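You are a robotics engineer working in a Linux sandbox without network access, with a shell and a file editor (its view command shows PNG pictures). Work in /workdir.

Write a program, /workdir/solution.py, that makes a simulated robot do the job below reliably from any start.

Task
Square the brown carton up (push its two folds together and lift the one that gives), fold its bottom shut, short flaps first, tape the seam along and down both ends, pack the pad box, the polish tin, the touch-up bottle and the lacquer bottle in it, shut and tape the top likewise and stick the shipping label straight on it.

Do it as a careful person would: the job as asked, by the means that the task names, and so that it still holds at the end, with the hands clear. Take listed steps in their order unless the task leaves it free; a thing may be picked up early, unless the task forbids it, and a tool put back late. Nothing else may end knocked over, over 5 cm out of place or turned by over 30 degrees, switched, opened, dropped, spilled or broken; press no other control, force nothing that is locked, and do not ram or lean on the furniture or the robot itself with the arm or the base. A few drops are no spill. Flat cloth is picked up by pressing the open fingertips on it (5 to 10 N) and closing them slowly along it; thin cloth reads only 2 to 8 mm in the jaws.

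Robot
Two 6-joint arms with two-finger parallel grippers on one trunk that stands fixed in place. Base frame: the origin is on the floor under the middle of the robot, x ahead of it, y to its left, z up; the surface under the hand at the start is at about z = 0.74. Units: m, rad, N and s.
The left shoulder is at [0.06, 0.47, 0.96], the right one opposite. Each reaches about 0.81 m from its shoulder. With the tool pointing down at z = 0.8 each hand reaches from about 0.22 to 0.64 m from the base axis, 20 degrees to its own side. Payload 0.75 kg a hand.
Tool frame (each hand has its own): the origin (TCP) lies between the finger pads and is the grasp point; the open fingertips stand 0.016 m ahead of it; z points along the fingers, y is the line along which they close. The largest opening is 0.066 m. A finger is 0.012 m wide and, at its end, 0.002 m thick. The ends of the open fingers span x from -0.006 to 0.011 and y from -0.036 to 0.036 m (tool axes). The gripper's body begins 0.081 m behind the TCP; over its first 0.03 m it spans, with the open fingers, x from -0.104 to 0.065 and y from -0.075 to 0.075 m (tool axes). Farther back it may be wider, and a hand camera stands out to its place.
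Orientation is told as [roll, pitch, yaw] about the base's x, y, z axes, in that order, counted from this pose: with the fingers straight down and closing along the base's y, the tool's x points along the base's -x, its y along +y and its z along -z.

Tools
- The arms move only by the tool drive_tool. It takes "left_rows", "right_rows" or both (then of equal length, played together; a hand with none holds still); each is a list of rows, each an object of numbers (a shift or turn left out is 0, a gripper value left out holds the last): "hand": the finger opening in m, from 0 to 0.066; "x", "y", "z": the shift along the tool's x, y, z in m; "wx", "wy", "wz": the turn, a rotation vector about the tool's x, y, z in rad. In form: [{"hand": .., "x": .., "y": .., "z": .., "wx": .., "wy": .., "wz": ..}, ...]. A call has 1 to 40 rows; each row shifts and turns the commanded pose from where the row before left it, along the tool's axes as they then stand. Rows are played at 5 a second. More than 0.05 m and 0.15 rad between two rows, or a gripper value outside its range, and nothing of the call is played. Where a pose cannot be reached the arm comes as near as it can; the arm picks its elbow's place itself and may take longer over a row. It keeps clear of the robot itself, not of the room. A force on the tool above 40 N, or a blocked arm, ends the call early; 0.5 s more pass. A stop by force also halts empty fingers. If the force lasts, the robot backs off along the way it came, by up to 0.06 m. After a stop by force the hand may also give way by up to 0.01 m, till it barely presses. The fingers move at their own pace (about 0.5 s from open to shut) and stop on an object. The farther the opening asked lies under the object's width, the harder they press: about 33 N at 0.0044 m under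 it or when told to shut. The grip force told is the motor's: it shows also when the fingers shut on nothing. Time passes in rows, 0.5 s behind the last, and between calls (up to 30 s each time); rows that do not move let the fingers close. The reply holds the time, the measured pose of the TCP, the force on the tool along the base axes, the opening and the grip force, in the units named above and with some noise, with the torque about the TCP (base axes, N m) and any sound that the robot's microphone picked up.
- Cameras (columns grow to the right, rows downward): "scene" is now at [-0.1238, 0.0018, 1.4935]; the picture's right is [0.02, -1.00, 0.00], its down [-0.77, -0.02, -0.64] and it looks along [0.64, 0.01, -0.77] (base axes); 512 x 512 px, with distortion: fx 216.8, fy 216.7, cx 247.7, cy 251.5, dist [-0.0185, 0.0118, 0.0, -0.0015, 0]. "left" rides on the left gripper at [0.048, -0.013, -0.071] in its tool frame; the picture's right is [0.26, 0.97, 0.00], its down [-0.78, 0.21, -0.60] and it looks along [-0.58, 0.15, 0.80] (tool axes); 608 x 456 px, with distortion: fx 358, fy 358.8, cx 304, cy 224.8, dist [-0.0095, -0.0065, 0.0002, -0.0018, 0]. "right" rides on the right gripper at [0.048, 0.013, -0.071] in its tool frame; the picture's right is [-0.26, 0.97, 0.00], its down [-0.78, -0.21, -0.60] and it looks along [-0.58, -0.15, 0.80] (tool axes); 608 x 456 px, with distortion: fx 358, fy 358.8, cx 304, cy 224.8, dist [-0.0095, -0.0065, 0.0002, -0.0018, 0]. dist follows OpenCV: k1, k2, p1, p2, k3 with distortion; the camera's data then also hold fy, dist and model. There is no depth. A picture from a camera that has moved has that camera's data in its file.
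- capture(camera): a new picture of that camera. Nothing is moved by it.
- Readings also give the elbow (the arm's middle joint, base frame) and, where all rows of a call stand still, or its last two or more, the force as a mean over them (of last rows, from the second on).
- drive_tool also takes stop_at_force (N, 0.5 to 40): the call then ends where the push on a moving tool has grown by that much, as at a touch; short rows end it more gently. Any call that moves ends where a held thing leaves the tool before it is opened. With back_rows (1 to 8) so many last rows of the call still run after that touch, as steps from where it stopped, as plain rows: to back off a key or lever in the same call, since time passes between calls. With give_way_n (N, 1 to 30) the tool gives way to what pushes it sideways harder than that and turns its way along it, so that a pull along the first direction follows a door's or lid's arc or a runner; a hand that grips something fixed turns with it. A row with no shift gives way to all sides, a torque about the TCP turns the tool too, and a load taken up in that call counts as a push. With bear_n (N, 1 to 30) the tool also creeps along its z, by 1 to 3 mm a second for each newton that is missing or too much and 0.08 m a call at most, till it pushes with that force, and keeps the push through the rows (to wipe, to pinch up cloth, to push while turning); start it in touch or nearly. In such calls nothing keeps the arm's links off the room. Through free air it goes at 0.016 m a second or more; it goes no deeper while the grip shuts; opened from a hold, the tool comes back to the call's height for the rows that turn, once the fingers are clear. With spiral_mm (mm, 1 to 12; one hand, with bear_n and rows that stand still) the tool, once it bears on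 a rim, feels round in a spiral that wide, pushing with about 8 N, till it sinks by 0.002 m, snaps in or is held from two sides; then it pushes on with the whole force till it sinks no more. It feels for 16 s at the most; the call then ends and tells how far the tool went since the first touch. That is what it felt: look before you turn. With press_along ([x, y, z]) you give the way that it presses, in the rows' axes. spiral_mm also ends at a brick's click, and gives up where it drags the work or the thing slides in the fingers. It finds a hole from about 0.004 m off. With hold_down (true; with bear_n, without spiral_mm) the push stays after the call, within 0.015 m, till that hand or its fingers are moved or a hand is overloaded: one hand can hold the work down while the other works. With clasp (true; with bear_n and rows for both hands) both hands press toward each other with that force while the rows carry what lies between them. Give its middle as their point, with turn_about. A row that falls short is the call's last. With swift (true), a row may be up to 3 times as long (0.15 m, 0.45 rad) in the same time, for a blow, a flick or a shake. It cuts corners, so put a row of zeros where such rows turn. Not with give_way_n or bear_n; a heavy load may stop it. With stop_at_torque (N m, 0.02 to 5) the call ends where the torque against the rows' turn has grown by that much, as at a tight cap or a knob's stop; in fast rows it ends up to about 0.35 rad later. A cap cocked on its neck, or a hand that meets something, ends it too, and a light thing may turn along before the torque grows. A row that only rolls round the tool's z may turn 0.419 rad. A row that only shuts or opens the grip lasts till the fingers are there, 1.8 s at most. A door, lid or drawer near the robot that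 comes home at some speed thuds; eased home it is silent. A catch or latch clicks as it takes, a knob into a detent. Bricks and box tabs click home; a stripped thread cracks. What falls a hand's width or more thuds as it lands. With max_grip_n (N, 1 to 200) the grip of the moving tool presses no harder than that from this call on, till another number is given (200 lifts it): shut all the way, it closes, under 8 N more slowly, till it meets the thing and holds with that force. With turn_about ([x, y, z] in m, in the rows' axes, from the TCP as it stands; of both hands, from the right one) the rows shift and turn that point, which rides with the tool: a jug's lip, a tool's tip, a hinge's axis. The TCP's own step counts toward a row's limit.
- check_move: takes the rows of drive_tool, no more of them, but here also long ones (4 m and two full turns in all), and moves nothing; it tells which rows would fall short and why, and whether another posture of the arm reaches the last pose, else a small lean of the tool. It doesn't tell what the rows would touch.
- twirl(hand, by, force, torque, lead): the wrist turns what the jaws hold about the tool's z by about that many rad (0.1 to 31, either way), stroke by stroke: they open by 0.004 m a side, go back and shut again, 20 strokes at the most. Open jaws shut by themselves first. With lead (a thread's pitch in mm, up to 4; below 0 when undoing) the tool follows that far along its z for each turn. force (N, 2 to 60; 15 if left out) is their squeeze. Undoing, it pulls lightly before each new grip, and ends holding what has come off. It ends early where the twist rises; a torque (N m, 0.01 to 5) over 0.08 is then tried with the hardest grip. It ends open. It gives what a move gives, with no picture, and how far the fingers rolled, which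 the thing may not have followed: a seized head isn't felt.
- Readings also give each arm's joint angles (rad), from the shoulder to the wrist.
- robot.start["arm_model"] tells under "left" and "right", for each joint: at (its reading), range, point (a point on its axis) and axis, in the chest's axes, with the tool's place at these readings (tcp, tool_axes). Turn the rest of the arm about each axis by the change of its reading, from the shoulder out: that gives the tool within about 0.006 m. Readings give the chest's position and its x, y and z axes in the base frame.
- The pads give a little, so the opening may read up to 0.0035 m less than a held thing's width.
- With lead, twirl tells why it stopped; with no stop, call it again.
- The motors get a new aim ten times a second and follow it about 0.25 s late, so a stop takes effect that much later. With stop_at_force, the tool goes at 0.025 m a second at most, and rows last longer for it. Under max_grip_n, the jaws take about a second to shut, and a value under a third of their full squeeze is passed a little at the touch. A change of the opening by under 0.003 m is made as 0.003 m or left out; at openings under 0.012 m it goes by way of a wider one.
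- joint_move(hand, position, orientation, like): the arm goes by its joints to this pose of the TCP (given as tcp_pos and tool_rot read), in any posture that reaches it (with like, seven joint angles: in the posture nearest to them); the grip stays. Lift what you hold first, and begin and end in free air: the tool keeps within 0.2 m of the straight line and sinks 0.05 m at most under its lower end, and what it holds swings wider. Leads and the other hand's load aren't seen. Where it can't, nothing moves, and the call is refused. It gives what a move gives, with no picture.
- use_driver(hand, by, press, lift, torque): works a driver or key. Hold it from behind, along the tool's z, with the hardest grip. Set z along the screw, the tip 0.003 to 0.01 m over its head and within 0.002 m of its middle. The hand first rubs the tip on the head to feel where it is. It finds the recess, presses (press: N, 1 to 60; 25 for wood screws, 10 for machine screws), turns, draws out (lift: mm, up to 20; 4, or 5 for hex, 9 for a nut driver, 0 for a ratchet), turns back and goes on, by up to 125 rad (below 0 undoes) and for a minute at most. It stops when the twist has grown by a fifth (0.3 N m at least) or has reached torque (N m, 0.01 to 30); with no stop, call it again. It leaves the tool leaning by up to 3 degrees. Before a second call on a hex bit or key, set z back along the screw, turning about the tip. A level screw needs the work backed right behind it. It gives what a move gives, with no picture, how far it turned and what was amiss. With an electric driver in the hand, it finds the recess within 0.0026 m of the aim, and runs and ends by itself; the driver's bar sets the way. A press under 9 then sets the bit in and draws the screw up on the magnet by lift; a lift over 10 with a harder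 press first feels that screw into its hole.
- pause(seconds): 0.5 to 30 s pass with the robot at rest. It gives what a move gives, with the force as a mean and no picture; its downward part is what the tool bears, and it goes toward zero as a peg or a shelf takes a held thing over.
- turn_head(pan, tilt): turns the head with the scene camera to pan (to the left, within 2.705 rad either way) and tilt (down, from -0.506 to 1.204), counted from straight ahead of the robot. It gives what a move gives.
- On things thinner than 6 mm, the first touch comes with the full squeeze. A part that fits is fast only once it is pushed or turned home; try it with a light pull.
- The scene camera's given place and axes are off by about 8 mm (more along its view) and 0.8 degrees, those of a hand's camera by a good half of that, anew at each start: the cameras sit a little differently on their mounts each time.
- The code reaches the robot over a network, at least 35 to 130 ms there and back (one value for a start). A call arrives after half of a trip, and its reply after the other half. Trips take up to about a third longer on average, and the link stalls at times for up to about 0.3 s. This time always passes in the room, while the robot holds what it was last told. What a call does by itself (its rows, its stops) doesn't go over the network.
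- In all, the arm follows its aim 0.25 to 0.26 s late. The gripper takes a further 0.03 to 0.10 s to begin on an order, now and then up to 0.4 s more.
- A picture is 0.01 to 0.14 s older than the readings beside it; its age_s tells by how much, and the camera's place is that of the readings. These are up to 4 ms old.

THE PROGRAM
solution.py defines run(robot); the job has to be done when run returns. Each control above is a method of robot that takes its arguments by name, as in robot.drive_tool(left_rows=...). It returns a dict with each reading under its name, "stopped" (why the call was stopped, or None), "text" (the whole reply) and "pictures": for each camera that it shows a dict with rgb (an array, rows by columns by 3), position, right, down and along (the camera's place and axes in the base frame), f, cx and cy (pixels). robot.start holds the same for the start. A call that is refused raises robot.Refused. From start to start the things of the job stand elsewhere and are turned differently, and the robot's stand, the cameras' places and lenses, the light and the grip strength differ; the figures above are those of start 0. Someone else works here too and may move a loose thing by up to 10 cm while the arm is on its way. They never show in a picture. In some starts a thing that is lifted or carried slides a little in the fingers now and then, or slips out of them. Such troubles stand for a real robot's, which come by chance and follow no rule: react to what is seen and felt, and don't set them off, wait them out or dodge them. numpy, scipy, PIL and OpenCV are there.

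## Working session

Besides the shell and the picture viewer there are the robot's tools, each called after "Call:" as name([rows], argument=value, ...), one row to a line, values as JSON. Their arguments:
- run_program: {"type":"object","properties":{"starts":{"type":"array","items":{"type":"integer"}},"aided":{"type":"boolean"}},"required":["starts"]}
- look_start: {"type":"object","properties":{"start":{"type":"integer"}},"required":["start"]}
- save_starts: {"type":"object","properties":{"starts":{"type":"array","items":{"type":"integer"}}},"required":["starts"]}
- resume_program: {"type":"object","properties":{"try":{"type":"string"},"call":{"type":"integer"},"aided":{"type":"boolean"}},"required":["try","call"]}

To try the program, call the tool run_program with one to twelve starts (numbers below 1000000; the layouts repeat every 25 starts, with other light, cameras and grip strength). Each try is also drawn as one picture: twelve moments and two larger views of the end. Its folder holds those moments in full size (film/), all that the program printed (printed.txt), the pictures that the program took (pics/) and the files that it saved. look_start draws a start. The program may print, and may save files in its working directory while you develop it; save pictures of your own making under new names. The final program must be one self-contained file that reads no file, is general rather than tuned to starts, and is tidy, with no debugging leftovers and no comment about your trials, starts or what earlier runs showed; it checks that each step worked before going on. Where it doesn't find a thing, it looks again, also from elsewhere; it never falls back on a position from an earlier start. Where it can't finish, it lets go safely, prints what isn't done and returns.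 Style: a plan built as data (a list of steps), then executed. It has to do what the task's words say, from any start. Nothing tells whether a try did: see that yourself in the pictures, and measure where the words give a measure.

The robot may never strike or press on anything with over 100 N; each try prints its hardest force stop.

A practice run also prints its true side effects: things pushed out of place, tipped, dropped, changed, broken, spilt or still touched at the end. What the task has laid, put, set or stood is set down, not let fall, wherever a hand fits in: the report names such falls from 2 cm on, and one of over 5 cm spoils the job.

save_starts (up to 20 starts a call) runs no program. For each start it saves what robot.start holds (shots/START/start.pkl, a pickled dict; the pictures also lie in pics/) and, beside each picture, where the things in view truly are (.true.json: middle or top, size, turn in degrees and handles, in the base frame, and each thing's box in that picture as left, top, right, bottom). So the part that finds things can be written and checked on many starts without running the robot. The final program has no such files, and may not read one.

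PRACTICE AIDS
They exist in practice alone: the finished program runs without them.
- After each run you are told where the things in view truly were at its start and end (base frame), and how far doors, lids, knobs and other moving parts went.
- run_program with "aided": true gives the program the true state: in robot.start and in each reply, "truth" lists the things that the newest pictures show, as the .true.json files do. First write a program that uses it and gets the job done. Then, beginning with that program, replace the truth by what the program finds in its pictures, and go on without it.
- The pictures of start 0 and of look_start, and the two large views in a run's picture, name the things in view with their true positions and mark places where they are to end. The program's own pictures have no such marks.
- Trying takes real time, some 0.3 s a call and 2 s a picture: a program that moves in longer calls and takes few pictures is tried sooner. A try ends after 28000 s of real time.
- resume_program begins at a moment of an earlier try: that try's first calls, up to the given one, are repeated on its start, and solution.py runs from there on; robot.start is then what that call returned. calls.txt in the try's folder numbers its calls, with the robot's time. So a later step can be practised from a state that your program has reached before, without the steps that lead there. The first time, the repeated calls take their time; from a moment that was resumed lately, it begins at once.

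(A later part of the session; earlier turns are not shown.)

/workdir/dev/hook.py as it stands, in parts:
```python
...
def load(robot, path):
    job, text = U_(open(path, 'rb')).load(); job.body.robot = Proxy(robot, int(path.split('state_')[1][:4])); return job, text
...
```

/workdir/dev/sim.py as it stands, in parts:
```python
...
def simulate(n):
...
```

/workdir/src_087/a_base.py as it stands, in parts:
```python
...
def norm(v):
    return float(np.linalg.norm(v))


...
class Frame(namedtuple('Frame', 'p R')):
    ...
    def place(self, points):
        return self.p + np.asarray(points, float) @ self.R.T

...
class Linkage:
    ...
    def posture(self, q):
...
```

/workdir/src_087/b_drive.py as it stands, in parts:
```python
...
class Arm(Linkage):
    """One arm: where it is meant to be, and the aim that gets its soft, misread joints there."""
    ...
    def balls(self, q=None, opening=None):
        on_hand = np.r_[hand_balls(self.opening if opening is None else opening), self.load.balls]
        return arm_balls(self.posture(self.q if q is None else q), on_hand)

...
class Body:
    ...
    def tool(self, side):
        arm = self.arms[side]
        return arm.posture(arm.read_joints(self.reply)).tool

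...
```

```bash
cd /workdir && cat src/d_flat.py && cat dev/sim.py
```

```text
# ---------------------------------------------------------------- the flat carton
# Its frame lies on the table under the middle of its lowest wall, with x along the folds and y toward the left fold.

SQUARING_SITE = Site(level(0.36, -0.04, TABLE, 0), (0.05, 0.24, 0.03, 0.06), 0.06)
CRACKING_HEIGHTS = -0.0012, -0.0025, 0.0003       # of the right fingertip over the fold's hinge, to be tried in turn


def note_lying(job):
    shift = WIDTH * cos(job.opened)
    job.body.things['carton'] = [block(job.carton, (-HEIGHT / 2 - FLAP, HEIGHT / 2 + FLAP),
                                       (-LENGTH / 2 - max(shift, 0) - CARD, LENGTH / 2 - min(shift, 0) + CARD),
                                       (0, WIDTH * sin(job.opened) + 2 * CARD))]


def look_at_lying(job):
    job.opened, = look_at_carton(job, lying_shape, [[job.opened], [2], [14], [30], [50], [70], [90]], [12])
    job.opened = job.opened if job.opened > 6 else 2
    note_lying(job)


def drag_pose(start):
    """The open fingertips on top of the flat carton; they turn along with it."""
    def pose(side, x, y, yaw, height, push):
        flat = level(x, y, TABLE, yaw)
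        spot = flat.at(0.02, 0.025, 0.008 + height) if side == 'left' else flat.at(0, -0.17, 0.011 + height)
        toward = INWARD[side] * heading(90 + yaw - 0.7 * max(start.yaw, 0))
        return fingertips_at(spot, leaning(toward, 20), TIP_FRONT, WIDE, -UP * push)
    return pose


def drag_carton(job, distance, angle):
    """Draws the lying carton, pressed flat, to where both hands can work on it."""
    goal = place_at(job, SQUARING_SITE)
    for _ in range(3):
        if is_near(job.carton, goal, distance, angle):
            return
        here, there = (vec(*frame.p[:2], frame.yaw) for frame in (job.carton, goal))
        there[:2] += unit((there - here)[:2]) * 0.008       # the hands lag
        high = 0.04 + WIDTH * sin(job.opened)
        keys = [(*here, high, 0), (*here, 0.01, 0), (*here, 0, 0), (*here, 0, 7),
                (*there, 0, 7), (*there, 0, 0), (*there, 0.01, 0), (*there, high, 0)]
        pose = drag_pose(job.carton)
        approach_carton(job, pose, keys)
        job.body.sweep(SIDES, pose, keys)
        job.carton = goal
        note_lying(job)
        look_at_lying(job)
    require(is_near(job.carton, goal, 2 * distance, 2 * angle), 'the carton does not come along')


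def left_stop(flat, lift, angle, gap, push, down):
    """The left hand's open fingertips on the table, along the left fold; the hand leans away as the wall rises."""
    lean, inward = np.interp(angle, (35, 70, 91), (10, 45, 53)), -flat.R[:, 1]
    point = flat.at(0, LENGTH / 2 + CARD + gap, lift + 0.012 * sin(lean))
    return fingertips_at(point, leaning(inward, lean), TIP_BACK, WIDE, inward * push - UP * down)


def right_hook(flat, lift, angle, outside, tilt, opening, push, down):
    """The right hand's outer fingertip, at `outside` and `lift` from the right fold's hinge."""
    R = flat.R @ turn_about((1, 0, 0), tilt) @ HAND_DOWN
    point = flat.at(0, -LENGTH / 2 - WIDTH * cos(angle) - outside, CARD + WIDTH * sin(angle) + lift)
    return fingertips_at(point + R[:, 1] * opening / 2, R, opening=opening, force=flat.R[:, 1] * push - UP * down)


def cracking_pose(flat, errors, height):
    """The hands either side of the flat carton, the right fingertip at `height` over the hinge.

    The carton is opened by `angle`. The hands stand off by `gap` and `rise`, and push with `share` of their force.
    """
    def pose(side, angle, gap, rise, share):
        push, lift = share * np.interp(angle, (2, 10, 20, 35), (22, 22, 16, 11)), rise + errors[side]
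        if side == 'left':
            return left_stop(flat, lift, angle, gap, push, 2 * min(push, 4))
        return right_hook(flat, lift + height, angle, gap + CARD, 22, 0.05, push, share * min(angle / 8, 1.5))
    return pose


def opening_pose(flat, errors):
    """The right hand's outer finger hooked under the lifted fold; near square, its inner one bears on the top wall."""
    def pose(side, angle, gap, rise, share):
        def by_angle(*values):
            return np.interp(angle, (10, 20, 45, 65, 80, 90, 105, 120, 135), values)

        push, lift = share * by_angle(12, 10, 6, 4.5, 3, 2, 1, 0, 0), rise + errors[side]
        if side == 'left':
            return left_stop(flat, lift, angle, gap, push, 0.7 * push)
        outside, tilt = by_angle(2, 2, 2.4, 2, 2, 3, 5.5, 8.5, 11) / 1000, by_angle(22, 20, 16, 13, 11, 11, 11, 11, 11)
        opening, down = 0.048 + outside, share * by_angle(0, 1, 1.5, 3, 13, 16, 15, 9, 5)
        return right_hook(flat, lift + CARD - opening * sin(11), angle, gap + outside, tilt, opening, push, down)
    return pose


def feel_table(job, pose):
    """Sets both hands' fingertips on the table beside the folds, to learn how high each hand finds it."""
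    def lowered(side, height):
        way = pose(side, 2, 0.015, 0, 0)
        tips = way.p + [(x, y * way.opening / 2, TIP) for x in (TIP_BACK, TIP_FRONT) for y in (-1, 1)] @ way.R.T
        return raised(way, TABLE + height - tips[:, 2].min())

    body = job.body
    body.sweep(SIDES, lowered, [(0.01,), (-0.004,)], step=0.003)
    job.table_errors.update({side: body.miss(side)[2] - 0.004 for side in SIDES})
    body.sweep(SIDES, lowered, [(-0.004,), (0.008,)], step=0.003)


def come_to_folds(job, pose, angle, last):
    body = job.body
    approach_carton(job, pose, [(angle, 0.015, 0.06, 0), (angle, 0, 0, 0), (last, 0, 0, 0)])
    body.sweep(SIDES, pose, [(angle, 0.015, 0.06, 0), (angle, 0.015, 0.012, 0)])
    body.settle(*SIDES)


def push_folds(body, pose, angle):
    for gap in (0.012, 0):
        body.glide({side: pose(side, angle, gap, 0.002 * (side == 'left'), 0) for side in SIDES}, step=0.003)
    body.sweep(SIDES, pose, [(angle, 0, 0, 0), (angle, 0, 0, 0.1), (angle, 0, 0, 1)])


def crack_carton(job, height):
    """Pushes the folds together hard and lifts the right one a little, so that it stays off the table."""
    body, pose = job.body, cracking_pose(job.carton, job.table_errors, height)
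    come_to_folds(job, pose, 2, 32)
    feel_table(job, pose)
    push_folds(body, pose, 2)
    body.sweep(SIDES, pose, [(2, 0, 0, 1), (10, 0, 0, 1)], step=0.003)
    body.sweep(SIDES, pose, [(10, 0, 0, 1), (32, 0, 0, 1)], step=0.006)
    body.wait(5)
    body.sweep(SIDES, pose, [(32, 0, 0, 1), (20, 0, 0, 0.3), (9, 0.001, 0, 0), (9, 0.02, 0.008, 0), (9, 0.02, 0.06, 0)], step=0.007)
    job.opened = 14
    note_lying(job)


def open_carton(job):
    """Lifts the right fold over and holds it beyond square, so that the carton springs back to square."""
    body, errors, angle = job.body, dict(job.table_errors), job.opened
    pose, upright = opening_pose(job.carton, errors), (91, 0, 0, 1)
    come_to_folds(job, pose, angle, 91)
    push_folds(body, pose, angle)
    body.sweep(SIDES, pose, [(angle, 0, 0, 1), upright], step=0.006)
    errors['right'] += np.clip(body.miss('right')[2], -0.004, 0.004)        # so that it bears as hard as it is meant to
    body.sweep(['right'], pose, [upright, upright])
    body.wait(3)
    body.sweep(['left'], pose, [upright, (91, 0, 0, 0), (91, 0.012, 0.002, 0), (91, 0.014, 0.003, 0)], step=0.004)
    body.sweep(['left'], pose, [(91, 0.014, 0.003, 0), (91, 0.02, 0.03, 0), (91, 0.05, 0.075, 0), (91, 0.12, 0.1, 0)], step=0.015)
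    body.sweep(['right'], pose, [upright, (135, 0, 0, 1)], step=0.007)
    body.wait(25)
    body.sweep(['right'], pose, [(135, 0, 0, 1), (105, 0, 0, 0.6), (92, 0, 0.002, 0), (85, 0.008, 0.02, 0), (85, 0.03, 0.06, 0)],
               step=0.007)
    job.opened = 90
    note_lying(job)


def square_carton(job):
    if job.opened < 60:
        drag_carton(job, *((0.028, 9) if job.attempt else (0.014, 5)))
    if job.opened == 2:
        crack_carton(job, CRACKING_HEIGHTS[job.attempt % len(CRACKING_HEIGHTS)])
        look_at_lying(job)
        require(job.opened > 2, 'the fold does not give')
    open_carton(job)


def is_square(job):
    look(job)
    return job.opened > 78


def stand_carton_up(job):
    """Rolls the squared carton onto its top flaps."""
    start = job.carton * level(0, -WIDTH / 2 * cos(job.opened), 0, 90)
    x, y, _ = place_at(job, SQUARING_SITE).p
    end = x + 0.027, y, 0.86, 90, 100
    roll_box(job, (*start.p[:2], 0.84, start.yaw, 10), end, 0.93)
    job.carton, job.stands = level(x + 0.004, y, TABLE + HEIGHT + FLAP + 0.0005, 90), True
    set_box_down(job, end, 0.93)


def is_standing(job):
    look(job)
    return job.stands


# offline logic test: fake kinematic robot, vision replaced by the truth; reports failures and least gaps per step
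import glob,sys,pickle,time,traceback
for f in sorted(glob.glob('/workdir/src/*.py')): exec(compile(open(f).read(),f,'exec'))
exec(open('/workdir/dev/lay.py').read().split("if __name__")[0])
s_=open('/workdir/dev/off.py').read(); exec(s_[s_.index('class Fake'):])
np.set_printoptions(suppress=True,linewidth=200,precision=3)
LEAF=pickle.load(open('/workdir/dev/leaf.pkl','rb'))
def simulate(n):
    seed,n=n,n%25; o=lay(n); F=Fake(startof(n)); job=Job(F); b=job.body; out=[]
    if seed>=25:
        rnd=np.random.default_rng(seed); E=np.load('/workdir/dev/errs.npy'); k=2*rnd.integers(len(E)//2)
        for i,a in enumerate(b.arms.values()): a.errors=E[k+i]
    T={g.name:level(*o[g.name]['centre'][:2],TABLE,o[g.name]['yaw']) for g in GOODS}
    x=o.get('red tape gun',dict(centre=[.474,.363,.769],yaw=9)); T[GUN.name]=level(*x['centre'],x['yaw'])*level(.1415,-.0505,0,0)
    x=o['shipping label']; T['label']=level(*x['centre'],x['yaw']+90)
    yaw=o['brown carton inside']['yaw']+90; p=vec(*o['brown carton back wall']['centre'])+heading(yaw+90)*.14; T['carton']=level(p[0],p[1],TABLE,yaw)
    G=globals(); G.update(ORIG)
    class V: frame=None
    Eyes.snap=lambda s,c:V(); Eyes.calibrate=lambda s,v,sh,f:(f,.9)
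    G['hunt']=lambda job,th,v,**k:[T[th.name]]; G['shows_tape']=lambda *a:True
    G['measure']=lambda th,v,g,*a:T[th.name] if norm(T[th.name].p-g.p)<.03 else g
    def lac(job,shape_for,gs,sp): watch(job,job.carton.place(corners_of(shape_for(*gs[0])).mean(0))); return vec(*gs[0])
    G['look_at_carton']=lac
    G['fit']=lambda v,m,g,*a:Fit(vec(*g),.9,100,0)
    def sg(job,side,frame,h,**k): T[job.held[side][0].name]=frame; ORIG['set_good'](job,side,frame,h,**k); F.held[side]=0
    G['set_good']=sg
    def pg(job,good,side,hold): F.held[side]=good.spans[0][1][1]*2; ORIG['pick_good'](job,good,side,hold)
    G['pick_good']=pg
    def ca(job,good,side,hold,goal): info.append('%s:%s%d'%(good.name[:3],side[0],np.degrees(np.arccos(-hold.R[2,2])))); ORIG['carry'](job,good,side,hold,goal)
    G['carry']=ca
    def tg(job): F.held['left']=.02; ORIG['take_gun'](job); F.held['left']=0
    G['take_gun']=tg
    def pp(job,l): r=ORIG['plan_pinch'](job,l); info.append('pinch%d/%d'%r); return r
    G['plan_pinch']=pp
    class S(list):
        def __contains__(s,x): return True
    b.sounds=S(); worst={}; info=[]
    leaf=block(level(*LEAF[n][0],LEAF[n][1])*Frame(ZERO,turn_about((0,1,0),27)),(0,.01),(-.21,.21),(0,.297)) if n not in (5,6,13) else block(Frame(vec(.7,0,.74),turn_about((0,1,0),27)),(0,.01),(-.3,.3),(0,.297))
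    play=Body.play
    def spy(tracks,**k):
        L=max(map(len,tracks.values())); fn=sys._getframe(2).f_code.co_name
        for i in range(0,L,2):
            balls={s:b.arms[s].balls(*((tracks[s][min(i,len(tracks[s])-1)][:2]) if s in tracks else ())) for s in SIDES}
            names=['deck','foot','foot','post','leaf']+[k for k,bs in b.things.items() if k not in('carton','backdrop','unknown') for _ in bs]; blocks=FIXTURES[1:]+[leaf]+[x for k,bs in b.things.items() if k not in('carton','backdrop','unknown') for x in bs]
            for s in tracks:
                for nm,g in list(zip(names,gaps_to_blocks(balls[s],blocks)))+[('arm',gap_between(*balls.values()))]:
                    if nm=='foot' or (nm=='label' and b.arms[s].load.balls.size==4) or (nm in (x.name for x in GOODS) and fn in('pick_good','set_good','carry')) or (nm==GUN.name and fn in('take_gun','put_gun_back','glide')) or (nm=='label' and fn=='peel_label'): continue
                    key=(cur[0],s[0],nm[:6])
                    if VERB and g<LIM: print(key,fn,i,L,round(g*1e3),b.arms[s].posture(tracks[s][min(i,len(tracks[s])-1)][0]).tool.p)
                    if g<worst.get(key,LIM): worst[key]=g
        play(b,tracks,**k)
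    b.play=spy; cur=['']; t0=time.time()
    for i,st in enumerate(PLAN):
        cur[0]='%d%s'%(i,getattr(st.action,'func',st.action).__name__[:10])
        try: st.action(job); require(st.check(job),'check')
        except Failure as f:
            out.append('FAIL %s: %s @%s'%(cur[0],f,'>'.join('%s:%d'%(x.name,x.lineno) for x in traceback.extract_tb(sys.exc_info()[2])[1:-1]))); break
    return '%2d t=%d cpu=%d %s %s | %s'%(seed,F.t,time.time()-t0,' '.join(info),' '.join(out),' '.join('%s/%s/%s=%d'%(*k,v*1e3) for k,v in worst.items() if not (k[2]=='arm' and v>.0015 or k[0].startswith('18') and k[2]=='label')))
_req=require
def require(c,t): _req(c or 'roller' in t,t)
LIM=.004; import os; VERB=os.environ.get('VERB')
ORIG={k:globals()[k] for k in('set_good','pick_good','carry','take_gun','plan_pinch')}
if __name__=='__main__':
    from multiprocessing import Pool
    with Pool(2,maxtasksperchild=1) as p:
        for r in p.imap(simulate,[int(a) for a in sys.argv[1:]] or range(25)): print(r,flush=True)
```

```bash
cd /workdir && export OMP_NUM_THREADS=1 OPENBLAS_NUM_THREADS=1 && cat > /tmp/frc.py <<'E'
import glob,pickle,numpy as np,sys
rows=[]
for d in sorted(glob.glob('/workdir/runs/087_start*')):
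    best=[]
    for f in sorted(glob.glob(d+'/cap*.pkl')):
        c=pickle.load(open(f,'rb')); r=c['rep']
        for s in('left','right'):
            F=np.linalg.norm(r[s+'_ft_force']); q=r[s+'_joint angles']
            gun=s=='left' and 0.012<r['left_opening']<0.03 and r['left_grip_force']>20
            rows.append((F,q[3],gun)); best.append((round(F),round(q[3],2),s[0],'G' if gun else '',c['tag'][:26],c['n']))
    best=sorted(set(best),reverse=True); seen=set(); o=[]
    for b in best:
        if b[-1] not in seen and b[:3] not in seen: seen.add(b[-1]); seen.add(b[:3]); o.append(b)
    print(d[-7:],o[:3])
R=np.array(rows,float)
for g in (0,1):
  for a,b in ((.2,.45),(.45,.6),(.6,.7),(.7,.8),(.8,.9),(.9,1.1),(1.1,1.5),(1.5,3.2)):
    m=(R[:,1]>=a)&(R[:,1]<b)&(R[:,2]==g)
    if m.any(): print(g,a,b,m.sum(),'med %.0f max %.0f'%(np.median(R[m,0]),R[m,0].max()))
E
python /tmp/frc.py; cat runs/088*/printed.txt | head -90
```

```text
start51 [(26, 1.03, 'l', 'G', 'measure_grasp<lay_tape', 753), (25, 0.89, 'r', '', 'peer<is_packed', 637), (25, 0.7, 'r', '', 'confirm_carton<approach_ca', 386)]
start52 [(24, 1.11, 'l', 'G', 'measure_grasp<lay_tape', 732), (24, 0.64, 'r', '', 'confirm<pick_good', 147), (23, 0.96, 'r', '', 'confirm_carton<approach_ca', 485)]
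start53 [(29, 0.62, 'r', '', 'confirm_carton<pack', 793), (25, 0.78, 'r', '', 'confirm_carton<approach_ca', 435), (22, 0.86, 'r', '', 'peer<is_packed', 731)]
start54 [(28, 0.71, 'r', '', 'confirm_carton<approach_ca', 335), (26, 0.83, 'r', '', 'peer<is_packed', 701), (25, 0.86, 'r', '', 'confirm_carton<approach_ca', 347)]
start56 [(23, 0.88, 'r', '', 'confirm_carton<approach_ca', 519), (23, 0.85, 'r', '', 'confirm_carton<pack', 640), (21, 0.99, 'r', '', 'peer<is_packed', 688)]
start57 [(23, 1.08, 'l', 'G', 'measure_grasp<lay_tape', 769), (23, 0.6, 'r', '', 'confirm_carton<pack', 642), (23, 0.56, 'l', '', 'confirm_carton<approach_ca', 360)]
start59 [(24, 0.86, 'r', '', 'peer<is_packed', 639), (23, 1.16, 'l', 'G', 'measure_grasp<press', 419), (22, 1.16, 'l', 'G', 'measure_grasp<lay_tape', 752)]
start60 [(24, 0.53, 'r', '', 'confirm_carton<approach_ca', 325), (23, 0.9, 'r', '', 'peer<is_packed', 649), (21, 1.2, 'r', '', 'measure_grasp<press', 769)]
start61 [(27, 0.81, 'r', '', 'confirm_carton<approach_ca', 299), (23, 0.8, 'l', '', 'circle<calibrate', 24), (22, 0.56, 'l', '', 'confirm_carton<approach_ca', 327)]
start66 [(25, 0.82, 'r', '', 'confirm_carton<pack', 598), (24, 1.15, 'l', 'G', 'measure_grasp<lay_tape', 761), (23, 0.95, 'l', '', 'peer<views_of', 106)]
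start67 [(27, 0.78, 'r', '', 'confirm_carton<pack', 620), (26, 0.99, 'l', 'G', 'measure_grasp<lay_tape', 450), (26, 0.52, 'r', '', 'confirm<pick_good', 192)]
start74 [(28, 0.98, 'l', 'G', 'measure_grasp<lay_tape', 760), (26, 0.82, 'r', '', 'confirm_carton<approach_ca', 338), (26, 0.81, 'r', '', 'peer<is_packed', 650)]
0 0.45 0.6 65 med 17 max 26
0 0.6 0.7 43 med 19 max 29
0 0.7 0.8 99 med 18 max 28
0 0.8 0.9 199 med 18 max 27
0 0.9 1.1 231 med 16 max 23
0 1.1 1.5 680 med 10 max 22
0 1.5 3.2 3924 med 6 max 17
1 0.8 0.9 3 med 9 max 15
1 0.9 1.1 47 med 13 max 28
1 1.1 1.5 22 med 17 max 25
1 1.5 3.2 23 med 11 max 12
0.61 read 0.600 [-3.3, 22.9, -4.7] 24
0.57 read 0.569 [-3.8, 23.3, -5.4] 24
0.53 read 0.523 [-0.4, 0.8, 1.4] 2
0.49 read 0.492 [-2.2, 17.8, -4.8] 19
0.45 read 0.443 [-2.5, 17.1, -3.0] 18
0.41 read 0.379 [0.3, -5.0, 2.8] 6
0.37 read 0.346 [-0.2, 12.3, -3.9] 13
0.33 read 0.347 [-0.4, 2.3, -4.3] 5
0.29 read 0.286 [0.1, -1.9, 2.3] 3
0.33 read 0.359 [1.0, -7.0, -4.5] 8
0.37 read 0.414 [3.2, -27.5, 4.6] 28
0.41 read 0.426 [0.1, 4.1, -3.9] 6
0.45 read 0.433 [2.0, -13.9, 3.5] 14
0.49 read 0.490 [2.8, -25.8, 5.6] 27
0.53 read 0.521 [2.0, -12.5, -2.0] 13
0.57 read 0.556 [0.4, -1.4, -4.0] 4
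0.61 read 0.613 [4.9, -25.9, 3.9] 27
0.63 read 0.624 [4.2, -27.1, 4.6] 28
0.57 read 0.567 [-3.2, 22.7, -5.2] 24
0.51 read 0.495 [0.9, -4.7, 3.0] 6
0.45 read 0.460 [-3.7, 20.6, -4.3] 21
0.39 read 0.407 [1.1, -2.9, 3.1] 4
0.33 read 0.384 [-1.5, 9.5, -4.0] 10
0.33 read 0.397 [-1.2, 9.3, -4.3] 10
0.39 read 0.418 [3.3, -26.0, 3.5] 26
0.45 read 0.492 [4.0, -28.9, 4.3] 29
0.51 read 0.515 [1.9, -20.8, 4.9] 21
0.57 read 0.593 [3.8, -29.8, 4.4] 30
0.63 read 0.644 [3.4, -23.4, 2.2] 24
through 4
through 2
0.61 read 0.606 [-20.5, 6.8, -1.8] 22
0.57 read 0.576 [-19.5, 6.4, -2.7] 21
0.53 read 0.547 [-7.8, 1.5, -0.2] 8
0.49 read 0.503 [-14.5, 5.3, -2.2] 16
0.45 read 0.459 [-21.9, 6.8, -3.6] 23
0.41 read 0.444 [-2.9, 1.5, -0.1] 3
0.37 read 0.380 [-16.1, 6.1, -2.3] 17
0.33 read 0.363 [5.7, -2.0, 3.1] 7
0.29 read 0.330 [-5.6, 1.7, -1.2] 6
0.33 read 0.371 [-0.9, 0.3, -3.9] 4
0.37 read 0.394 [4.7, -0.9, -6.4] 8
0.41 read 0.457 [14.5, -3.8, -1.7] 15
0.45 read 0.496 [21.2, -6.7, -0.8] 22
0.49 read 0.520 [25.9, -8.4, 2.6] 27
0.53 read 0.533 [0.6, -0.1, -2.3] 2
0.57 read 0.586 [27.4, -8.2, 1.9] 29
0.61 read 0.616 [27.9, -8.0, 2.4] 29
0.63 read 0.643 [29.2, -8.5, 2.0] 30
0.57 read 0.564 [-0.5, -0.5, 2.1] 2
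0.51 read 0.505 [-21.9, 6.8, -3.4] 23
0.45 read 0.410 [-15.9, 4.9, -0.9] 17
0.39 read 0.380 [-14.1, 5.2, -3.3] 15
0.33 read 0.375 [-3.6, 1.8, -4.1] 6
0.33 read 0.371 [-5.9, 1.6, -4.3] 7
0.39 read 0.423 [24.5, -8.1, 1.0] 26
0.45 read 0.507 [16.8, -6.3, -2.0] 18
0.51 read 0.538 [27.0, -8.8, 1.1] 28
0.57 read 0.587 [28.8, -9.0, 1.1] 30
0.63 read 0.657 [16.5, -4.3, -2.1] 17
through 4
through 2
```

```bash
cd /workdir && ls runs/087_start61 | grep -v '^cap\|^state' ; grep -l "left the tool" runs/08[4-7]*/printed.txt; for f in $(grep -l "left the tool" runs/08[4-7]*/log.txt); do echo == $f; grep -B2 -A6 "> #.*left the tool" $f | cut -c1-230 | grep -v "fit #"; done | head -120
```

```text
calls.txt
film
film.png
log.txt
pics
printed.txt
solution.py
runs/084_start10/printed.txt
runs/084_start15/printed.txt
runs/085_start10/printed.txt
runs/085_start18/printed.txt
runs/085_start2/printed.txt
runs/085_start22/printed.txt
runs/087_start53/printed.txt
runs/087_start56/printed.txt
runs/087_start61/printed.txt
== runs/084_start10/log.txt
   carry touch-up bottle right lean 9 (576 -299 740) -> (410 -550 740)
   meas #148 c43 confirm<pick_good touch-up bottle sup 0.84 seen 104 (577 -298 740) y0 err (2 3 0) y0.0 tilt 0
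   > #157 stopped in row 1 (right hand): the held thing left the tool; the commanded pose is now the measured one | travel<set_good
   FAIL #157 c43 stopped in row 1 (right hand): the held thing left the tool; the commanded pose is now the measured one @ set_goods_aside>carry>carry>set_good>travel
   LET GO #157 c43 t=272
   FAIL check #161 c43
   meas #167 c45 inspect<locate touch-up bottle sup 0.14 seen 140 None guess off (25 -45 3) tilt 90
   hunt #174 c48 touch-up bottle (530 -227) y0 | true (551 -255 737) y26
   meas #180 c50 inspect<locate touch-up bottle sup 0.12 seen 136 None guess off (-21 28 3) tilt 90
--
   carry lacquer bottle right lean 9 (536 -129 740) -> (500 -610 740)
   meas #213 c55 confirm<pick_good lacquer bottle sup 0.76 seen 101 (536 -129 740) y0 err (-1 3 0) y0.0 tilt 0
   > #222 stopped in row 8 (right hand): the held thing left the tool; the commanded pose is now the measured one | travel<set_good
   FAIL #222 c55 stopped in row 8 (right hand): the held thing left the tool; the commanded pose is now the measured one @ set_goods_aside>carry>carry>set_good>travel
   LET GO #222 c55 t=378
   FAIL check #226 c55
   meas #232 c57 inspect<locate lacquer bottle sup 0.14 seen 134 None guess off (-39 -14 3) tilt 90
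   hunt #239 c60 lacquer bottle (699 -18) y0 (224 356) y0 (201 162) y0 | true (625 -281 737) y56
   meas #246 c62 inspect<locate lacquer bottle sup 0.21 seen 133 None guess off (74 263 3) tilt 90
== runs/084_start15/log.txt
   carry lacquer bottle right lean 9 (488 -179 740) -> (500 -490 740)
   meas #131 c41 confirm<pick_good lacquer bottle sup 0.74 seen 96 (488 -179 740) y0 err (4 4 0) y0.0 tilt 0
   > #140 stopped in row 4 (right hand): the held thing left the tool; the commanded pose is now the measured one | travel<set_good
   FAIL #140 c41 stopped in row 4 (right hand): the held thing left the tool; the commanded pose is now the measured one @ set_goods_aside>carry>carry>set_good>travel
   LET GO #140 c41 t=246
   FAIL check #144 c41
   meas #150 c43 inspect<locate lacquer bottle sup 0.09 seen 128 None guess off (-62 -54 5) tilt 90
   hunt #157 c46 lacquer bottle (201 321) y0 (201 230) y0 (602 -164) y0 | true (574 -197 735) y145
   meas #163 c48 inspect<locate lacquer bottle sup 0.16 seen 49 None guess off (-373 518 5) tilt 90
== runs/085_start10/log.txt
   carry touch-up bottle right lean 9 (577 -299 740) -> (410 -550 740)
   meas #147 c43 confirm<pick_good touch-up bottle sup 0.81 seen 140 (578 -298 740) y0 err (3 3 0) y0.0 tilt 0
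   > #153 stopped in row 8 (right hand): the held thing left the tool; the commanded pose is now the measured one | pick_good<carry
   FAIL #153 c43 stopped in row 8 (right hand): the held thing left the tool; the commanded pose is now the measured one @ set_goods_aside>carry>carry>pick_good
   LET GO #153 c43 t=262
   FAIL check #157 c43
   meas #163 c45 inspect<locate touch-up bottle sup 0.10 seen 182 None guess off (-40 -20 6) tilt 90
   hunt #169 c47 touch-up bottle (589 -289) y24 (531 -70) y-12 (584 -284) y0 | true (618 -277 734) y112
   meas #175 c49 inspect<locate touch-up bottle sup 0.58 seen 196 (588 -288 755) y21 err (-30 -11 21) y0.0 tilt 90
== runs/085_start18/log.txt
   meas #412 c115 confirm<take_gun tape gun sup 0.94 seen 175 (603 295 769) y6 err (0 -2 0) y-0.0 tilt 0
   #416 c115 take_gun wait fb=52 kb=52 kt=-6 lb=90 lt=12 lw=89 c(293 73 861) y-138 t90 | miss (0 1 -1) (-2 1 1) op (22 66) 
   > #417 stopped in row 7 (left hand): the held thing left the tool; the commanded pose is now the measured one | glide<shift
   FAIL #417 c115 stopped in row 7 (left hand): the held thing left the tool; the commanded pose is now the measured one @ tape_seam>take_gun>shift>glide
   LET GO #417 c115 t=805
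== runs/085_start2/log.txt
   #771 c208 lay_tape -0.03,-0.16,0.05,0 ft=90 kb=90 kt=90 lb=89 lt=90 lw=87 rb=89 rt=90 mid(356 3 792) c(405 -50 792) y-139 t90 | miss (0 0 2) (0 0 1) op (23 66) ROLLER (150 2 27) pitch 63 roll 0 yaw 0 | mine (135 0 32)
   > #772 heard: thud | travel<put_gun_back
   > #772 stopped in row 32 (left hand): the held thing left the tool; the commanded pose is now the measured one | travel<put_gun_back
   FAIL #772 c208 stopped in row 32 (left hand): the held thing left the tool; the commanded pose is now the measured one @ tape_seam>put_gun_back>travel
   LET GO #772 c208 t=1532
   LOOK #781 c211 (354 -1 842) y40.8 [ 92 112  86  86  87] | true ft=90 kt=90 lt=90 lw=87 rb=89 rt=90 mid(356 3 792) c(405 -50 792) y-139 t90
## stick the label on #785 c213 t=1550
== runs/085_start22/log.txt
   meas #724 c197 confirm<take_gun tape gun sup 0.89 seen 192 (545 239 769) y1 err (-2 3 0) y0.3 tilt 0
   #731 c197 take_gun wait ft=52 kb=90 kt=48 lb=89 lt=89 lw=87 rt=90 mid(351 -5 792) c(403 -56 792) y-136 t90 | miss (-1 1 -1) (-1 0 -1) op (22 66) 
   > #732 stopped in row 10 (left hand): the held thing left the tool; the commanded pose is now the measured one | glide<shift
   FAIL #732 c197 stopped in row 10 (left hand): the held thing left the tool; the commanded pose is now the measured one @ tape_seam>take_gun>shift>glide
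   LET GO #732 c197 t=1466
   LOOK #741 c200 (349 -4 842) y44.1 [ 93 103  52  87  53] | true fb=90 ft=52 kb=90 kt=48 lb=89 lt=89 lw=87 rt=90 mid(351 -5 792) c(403 -56 792) y-136 t90
   FAIL check #741 c200
   meas #748 c202 inspect<locate tape gun sup 0.86 seen 377 (533 222 769) y0 err (-1 0 0) y-0.5 tilt 0
== runs/087_start53/log.txt
   carry lacquer bottle right lean 19 (463 54 752) -> (432 -805 740)
   meas #285 c60 confirm<pick_good lacquer bottle sup 0.92 seen 146 (462 56 752) y-46 err (-4 -5 0) y0.0 tilt 0
   > #293 stopped in row 8 (right hand): the held thing left the tool; the commanded pose is now the measured one | pick_good<carry
   FAIL #293 c60 stopped in row 8 (right hand): the held thing left the tool; the commanded pose is now the measured one @ set_goods_aside>move_toward_parking>carry>carry>pick_good
   LET GO #293 c60 t=490
   > #294 stopped (right hand): the held thing left the tool; the commanded pose is now the measured one | jump<anchor
   LET GO #294 c60 t=491
   FAIL check #298 c60
   meas #305 c62 inspect<locate lacquer bottle sup 0.88 seen 173 (469 53 752) y0 err (-4 -6 0) y0.0 tilt 0
   carry lacquer bottle right lean 29 (469 53 752) -> (432 -805 740)
   meas #309 c63 confirm<pick_good lacquer bottle sup 0.82 seen 124 (470 55 752) y0 err (-3 -4 0) y0.0 tilt 0
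   meas #327 c64 confirm<carry lacquer bottle sup 0.71 seen 119 (431 -802 740) y-86 err (-2 -6 0) y0.0 tilt 0
--
   meas #676 c174 confirm<pick_good polish tin sup 0.90 seen 93 (557 -494 740) y0 err (-4 -5 0) y0.0 tilt 0
   > #686 heard: thud | travel<pack
   > #686 stopped in row 6 (right hand): the held thing left the tool; the commanded pose is now the measured one | travel<pack
   FAIL #686 c174 stopped in row 6 (right hand): the held thing left the tool; the commanded pose is now the measured one @ pack>travel
   LET GO #686 c174 t=1277
   meas #696 c176 inspect<locate polish tin sup 0.90 seen 103 (564 -520 740) y0 err (-4 -6 0) y0.0 tilt 0
   FAIL check #696 c176
   meas #702 c178 inspect<locate polish tin sup 0.98 seen 103 (565 -520 740) y0 err (-3 -6 0) y0.0 tilt 0
== runs/087_start56/log.txt
   meas #395 c108 confirm<take_gun tape gun sup 0.97 seen 181 (662 279 769) y-5 err (4 -4 0) y-0.9 tilt 0
   #402 c108 take_gun wait fb=52 kb=52 kt=2 lb=90 lw=88 c(291 70 861) y-136 t90 | miss (2 0 0) (-1 -1 -1) op (22 66) 
   > #403 stopped in row 7 (left hand): the held thing left the tool; the commanded pose is now the measured one | glide<shift
   FAIL #403 c108 stopped in row 7 (left hand): the held thing left the tool; the commanded pose is now the measured one @ tape_seam>take_gun>shift>glide
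   LET GO #403 c108 t=785
   LOOK #414 c111 (340 16 912) y43.5 [ 88 106  56  96  52] | true fb=52 kb=52 kt=2 lb=90 lw=88 rb=88 mid(340 17 861) c(291 70 861) y-136 t90
   FAIL check #414 c111
   meas #421 c113 inspect<locate tape gun sup 0.85 seen 404 (655 274 769) y-7 err (4 -5 0) y-1.3 tilt 0
== runs/087_start61/log.txt
   > #400 heard: thud, thud | travel<approach
   > #400 stopped in row 5 (left hand): the held thing left the tool; the commanded pose is now the measured one | travel<approach
   FAIL #400 c109 stopped in row 5 (left hand): the held thing left the tool; the commanded pose is now the measured one @ tape_seam>lay_tape>approach_carton>approach>travel
   LET GO #400 c109 t=774
   LOOK #409 c112 (342 14 912) y42.1 [87 96 51 86 54] | true fb=51 kb=52 lb=90 lw=87 rb=89 mid(344 8 861) c(299 64 861) y-138 t90
   FAIL check #409 c112
   meas #416 c114 inspect<locate tape gun sup 0.02 seen 428 None None None
```

```bash
cd /workdir && export OMP_NUM_THREADS=1 OPENBLAS_NUM_THREADS=1 && cat > dev/gunpath.py <<'E'
# offline: the gun's way through the air, and the straightest elbow in each step
import sys
args=sys.argv[1:]; sys.argv=sys.argv[:1]; __name__='x'
exec(open('/workdir/dev/sim.py').read())
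REC=[]
_adv=Arm.advance
def adv(s,q,force):
    f=sys._getframe(1); names=[]
    while f: names.append(f.f_code.co_name); f=f.f_back
    REC.append((s.side,q.copy(),s.load.mass>.3,[n for n in names if n not in('play','spy','follow','<listcomp>','sweep','glide','tg','ca','pg','sg')][:4],s.posture(q).tool.place(s.load.middle),(s.balls(q)[:,2]-s.balls(q)[:,3]).min()))
    return _adv(s,q,force)
Arm.advance=adv
def one(n):
    REC.clear(); r=simulate(n); o=[r[:60]]
    import itertools
    for key,g in itertools.groupby(REC,lambda r:(r[2] and r[0]=='left',r[3][0]=='travel' or r[3][0]=='jump',r[3][-1])):
        g=list(g)
        if key[0] and key[1] and len(g)>5: o.append('   %s n=%d q2min %.2f '%(g[0][3][1],len(g),min(r[1][2] for r in g))+' '.join('(%d %d %d)'%tuple(r[4]*100) for r in g[::max(1,len(g)//8)]+g[-1:]))
    low={}
    for r in REC:
        k=(r[0][0],'G' if r[2] else '','<'.join(r[3][:2])); low[k]=min(low.get(k,9),r[1][2])
    o.append('   low '+' '.join('%s%s:%s=%.2f'%(*k,v) for k,v in low.items() if v<(.95 if k[1] else .55)))
    return '\n'.join(o)
from multiprocessing import Pool
with Pool(2,maxtasksperchild=1) as p:
    for r in p.imap(one,[int(a) for a in args]): print(r,flush=True)
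E
python dev/gunpath.py 6 11 0 1 2 3 56 61
```

```text
Traceback (most recent call last):
  File "/workdir/dev/gunpath.py", line 26, in <module>
    for r in p.imap(one,[int(a) for a in args]): print(r,flush=True)
             ~~~~~~^^^^^^^^^^^^^^^^^^^^^^^^^^^^
_pickle.PicklingError: Can't pickle <function one at 0x7f85201cde40>: import of module 'x' failed
```

```bash
cd /workdir && export OMP_NUM_THREADS=1 OPENBLAS_NUM_THREADS=1 && sed -i "s/^REC=\[\]/__name__='__main__'; REC=[]/" dev/gunpath.py && python dev/gunpath.py 6 11 0 1 2 3 56 61
```

```text
 6 t=1407 cpu=18 pol:r9 tou:r9 lac:r9 pad:r30 pinch25/0  | 
   approach n=36 q2min 0.69 (50 33 96) (51 25 100) (49 16 104) (44 6 108) (36 -2 112) (25 -10 116) (13 -16 122) (9 -17 119) (16 -14 107) (20 -10 99)
   put_gun_back n=23 q2min 1.08 (46 13 104) (47 15 102) (47 18 100) (48 20 98) (48 23 97) (49 25 96) (49 28 95) (50 29 95) (50 31 94) (50 33 94) (50 34 94) (49 35 93) (49 35 93)
   approach n=34 q2min 0.38 (50 33 96) (53 25 100) (52 15 104) (48 4 107) (41 -6 109) (31 -15 113) (19 -23 117) (18 -22 107) (20 -17 95) (21 -15 92)
   put_gun_back n=28 q2min 1.02 (46 8 101) (46 10 104) (47 15 101) (47 19 99) (48 23 98) (49 26 98) (49 29 97) (49 32 97) (48 34 97) (49 35 93) (49 35 93)
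   low l:travel<approach=0.52 l:bend_flaps<fold_short_flaps=0.53 lG:travel<approach=0.38 lG:roll<lay_tape=0.67 lG:settle<lay_tape=0.87 lG:roll<press=0.82 r:travel<pack=0.53
11 t=1404 cpu=16 tou:r9 lac:r9 pol:r19 pad:r30 pinch25/0  | 
   approach n=31 q2min 0.65 (43 25 96) (44 21 99) (43 16 102) (41 11 104) (38 6 107) (34 0 109) (29 -4 111) (23 -10 114) (17 -14 118) (19 -13 108) (20 -10 99) (20 -10 99)
   put_gun_back n=24 q2min 1.08 (46 12 104) (45 15 101) (45 17 99) (44 20 97) (44 22 96) (44 24 95) (44 25 94) (43 26 94) (42 27 93)
   approach n=29 q2min 0.58 (42 27 98) (40 27 108) (41 23 109) (40 19 109) (38 13 108) (35 8 107) (30 1 106) (24 -5 104) (18 -11 103) (20 -12 95) (21 -11 92)
   put_gun_back n=23 q2min 1.29 (46 11 98) (45 13 96) (44 15 95) (44 17 94) (44 19 93) (43 20 93) (43 22 93) (43 23 93) (43 24 93) (43 25 93) (43 26 93) (42 27 93) (42 27 93)
   low r:travel<set_good=0.54 lG:travel<approach=0.58 lG:roll<lay_tape=0.79 lG:roll<press=0.92 r:travel<pack=0.41 r:set_good<pack=0.54
 0 t=1409 cpu=14 tou:r9 pol:r9 pad:r19 lac:r39 pinch25/0  | 
   approach n=31 q2min 0.66 (50 33 96) (51 28 99) (50 22 102) (48 16 104) (44 9 106) (39 3 108) (33 -3 111) (25 -9 114) (17 -14 117) (19 -13 108) (20 -10 99) (20 -10 99)
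   put_gun_back n=23 q2min 1.08 (46 13 104) (47 15 102) (47 18 100) (48 20 98) (48 23 97) (49 25 96) (49 28 95) (50 29 95) (50 31 94) (50 33 94) (50 34 94) (49 35 93) (49 35 93)
   approach n=27 q2min 0.62 (50 33 96) (50 28 98) (48 22 100) (45 16 102) (40 9 103) (33 2 104) (26 -3 105) (17 -9 106) (20 -11 98) (21 -11 92)
   put_gun_back n=34 q2min 0.99 (46 12 98) (47 16 99) (48 20 101) (49 25 103) (50 28 106) (50 31 110) (49 34 113) (51 34 104) (50 35 95) (49 35 93)
   low r:travel<pick_good=0.44 r:travel<set_good=0.54 r:travel<approach=0.39 lG:travel<approach=0.62 lG:roll<lay_tape=0.79 lG:roll<press=0.92 r:travel<pack=0.51 r:set_good<pack=0.54
 1 t=1414 cpu=14 pol:r9 tou:r9 lac:r9 pad:r54 pinch25/0  | 
   approach n=31 q2min 0.71 (43 35 96) (45 31 99) (45 26 102) (43 20 105) (40 13 106) (35 6 108) (29 0 110) (21 -6 112) (13 -11 115) (17 -11 107) (20 -10 99) (20 -10 99)
   put_gun_back n=24 q2min 1.09 (46 13 104) (46 17 102) (46 21 99) (46 25 98) (46 28 97) (46 31 96) (45 34 95) (43 36 94) (42 37 93)
   approach n=28 q2min 0.61 (43 35 96) (45 31 99) (45 25 101) (43 19 103) (39 12 104) (34 5 105) (27 0 106) (19 -7 107) (19 -11 101) (21 -11 92) (21 -11 92)
   put_gun_back n=29 q2min 1.28 (46 12 98) (45 16 98) (45 20 98) (45 24 99) (45 27 100) (45 30 102) (44 33 103) (43 35 104) (42 36 103) (43 37 95) (42 37 93)
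   low r:travel<set_good=0.54 lG:travel<approach=0.61 lG:roll<lay_tape=0.79 lG:roll<press=0.92 r:travel<pack=0.52 r:set_good<pack=0.54
 2 t=1410 cpu=15 pol:r9 lac:r9 pad:r19 tou:r29 pinch25/0  | 
   approach n=31 q2min 0.75 (44 39 96) (46 35 99) (47 30 101) (46 24 104) (43 17 105) (39 10 107) (33 3 108) (26 -3 109) (17 -9 111) (17 -11 107) (20 -10 99) (20 -10 99)
   put_gun_back n=25 q2min 1.09 (46 13 104) (47 17 102) (47 22 100) (48 26 98) (48 30 97) (47 34 96) (46 36 95) (45 39 94) (43 40 93) (43 40 93)
   approach n=29 q2min 0.61 (44 39 96) (46 35 99) (47 29 101) (45 23 103) (42 16 104) (37 8 105) (30 1 106) (22 -5 106) (17 -10 104) (20 -11 95) (21 -11 92)
   put_gun_back n=30 q2min 1.28 (46 12 98) (46 17 98) (46 21 98) (47 25 99) (47 29 100) (46 32 102) (46 35 103) (44 38 104) (43 40 105) (43 40 98) (43 40 93)
   low r:pick_good<carry=0.46 r:travel<set_good=0.44 lG:travel<approach=0.61 lG:roll<lay_tape=0.79 lG:roll<press=0.92 r:travel<pack=0.52 r:set_good<pack=0.54
 3 t=1523 cpu=16 pol:r29 tou:l19 tou:r19 pad:l12 pad:r29 lac
   approach n=40 q2min 0.78 (46 49 96) (50 39 103) (50 29 108) (47 19 113) (41 10 114) (34 0 114) (25 -7 113) (17 -12 110) (20 -10 99)
   put_gun_back n=32 q2min 1.08 (46 12 105) (46 16 105) (47 19 104) (48 23 103) (50 28 101) (50 33 99) (49 40 97) (47 46 95) (45 51 93)
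   approach n=39 q2min 0.82 (46 49 96) (49 40 101) (49 31 105) (47 22 109) (42 14 112) (37 7 111) (32 1 109) (26 -3 107) (20 -7 105) (19 -11 98) (21 -11 92)
   put_gun_back n=31 q2min 1.29 (46 11 99) (46 14 99) (46 17 99) (47 20 99) (48 23 98) (49 27 98) (49 31 97) (49 35 96) (49 40 95) (47 46 94) (45 51 93) (45 51 93)
   low r:jump<anchor=0.39 r:pick_good<carry=0.39 r:grip<pick_good=0.53 r:travel<set_good=0.41 l:pick_good<carry=0.42 l:grip<pick_good=0.53 l:travel<set_good=0.53 r:travel<approach=0.41 lG:travel<approach=0.78 lG:roll<lay_tape=0.79 lG:roll<press=0.92 r:travel<pack=0.36 r:set_good<pack=0.54
56 t=1399 cpu=17 pol:r9 tou:r9 lac:r9 pad:r30 pinch25/0  | 
   approach n=27 q2min 0.56 (49 33 97) (48 25 104) (42 19 110) (35 15 115) (26 11 116) (20 5 113) (12 0 111) (8 -4 108) (15 -8 103) (20 -10 99)
   put_gun_back n=23 q2min 1.04 (46 13 104) (47 15 102) (47 18 100) (48 20 98) (48 23 97) (49 25 96) (49 27 95) (50 29 95) (50 31 94) (50 33 94) (50 34 94) (49 35 93) (49 35 93)
   approach n=30 q2min 0.60 (49 32 97) (45 25 104) (46 20 105) (45 15 105) (42 9 105) (38 2 105) (33 -4 104) (26 -11 104) (18 -17 104) (18 -17 98) (21 -15 92)
   put_gun_back n=27 q2min 1.15 (46 8 98) (47 13 97) (47 17 97) (48 22 97) (49 25 98) (49 29 99) (49 32 100) (49 34 101) (49 35 97) (49 35 93)
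   low l:jump<anchor=0.51 l:travel<approach=0.51 r:travel<approach=0.47 l:settle<bend_flaps=0.53 l:bend_flaps<fold_short_flaps=0.51 lG:travel<approach=0.56 lG:roll<lay_tape=0.55 lG:settle<lay_tape=0.78 lG:roll<press=0.73
61 t=1402 cpu=15 tou:r9 lac:r9 pol:r19 pad:r33 pinch25/0  | 
   approach n=33 q2min 0.86 (42 25 97) (40 21 105) (39 15 107) (36 9 108) (31 2 109) (23 -5 110) (14 -12 112) (12 -14 108) (20 -10 99) (20 -10 99)
   put_gun_back n=24 q2min 1.06 (46 12 104) (45 15 101) (45 17 99) (44 20 97) (44 22 96) (44 24 95) (44 25 94) (43 26 94) (42 27 93)
   approach n=26 q2min 0.64 (43 26 96) (43 21 98) (42 17 100) (39 11 101) (36 6 101) (31 0 102) (25 -5 102) (19 -10 103) (21 -12 95) (21 -11 92)
   put_gun_back n=23 q2min 1.28 (46 11 98) (45 13 96) (44 15 95) (44 17 94) (44 19 93) (44 20 93) (43 22 93) (43 23 93) (43 24 93) (43 25 93) (43 26 93) (42 27 93) (42 27 93)
   low l:travel<approach=0.52 r:travel<approach=0.35 lG:travel<approach=0.64 lG:roll<lay_tape=0.77 lG:roll<press=0.90 r:travel<pack=0.34 r:set_good<pack=0.54
```

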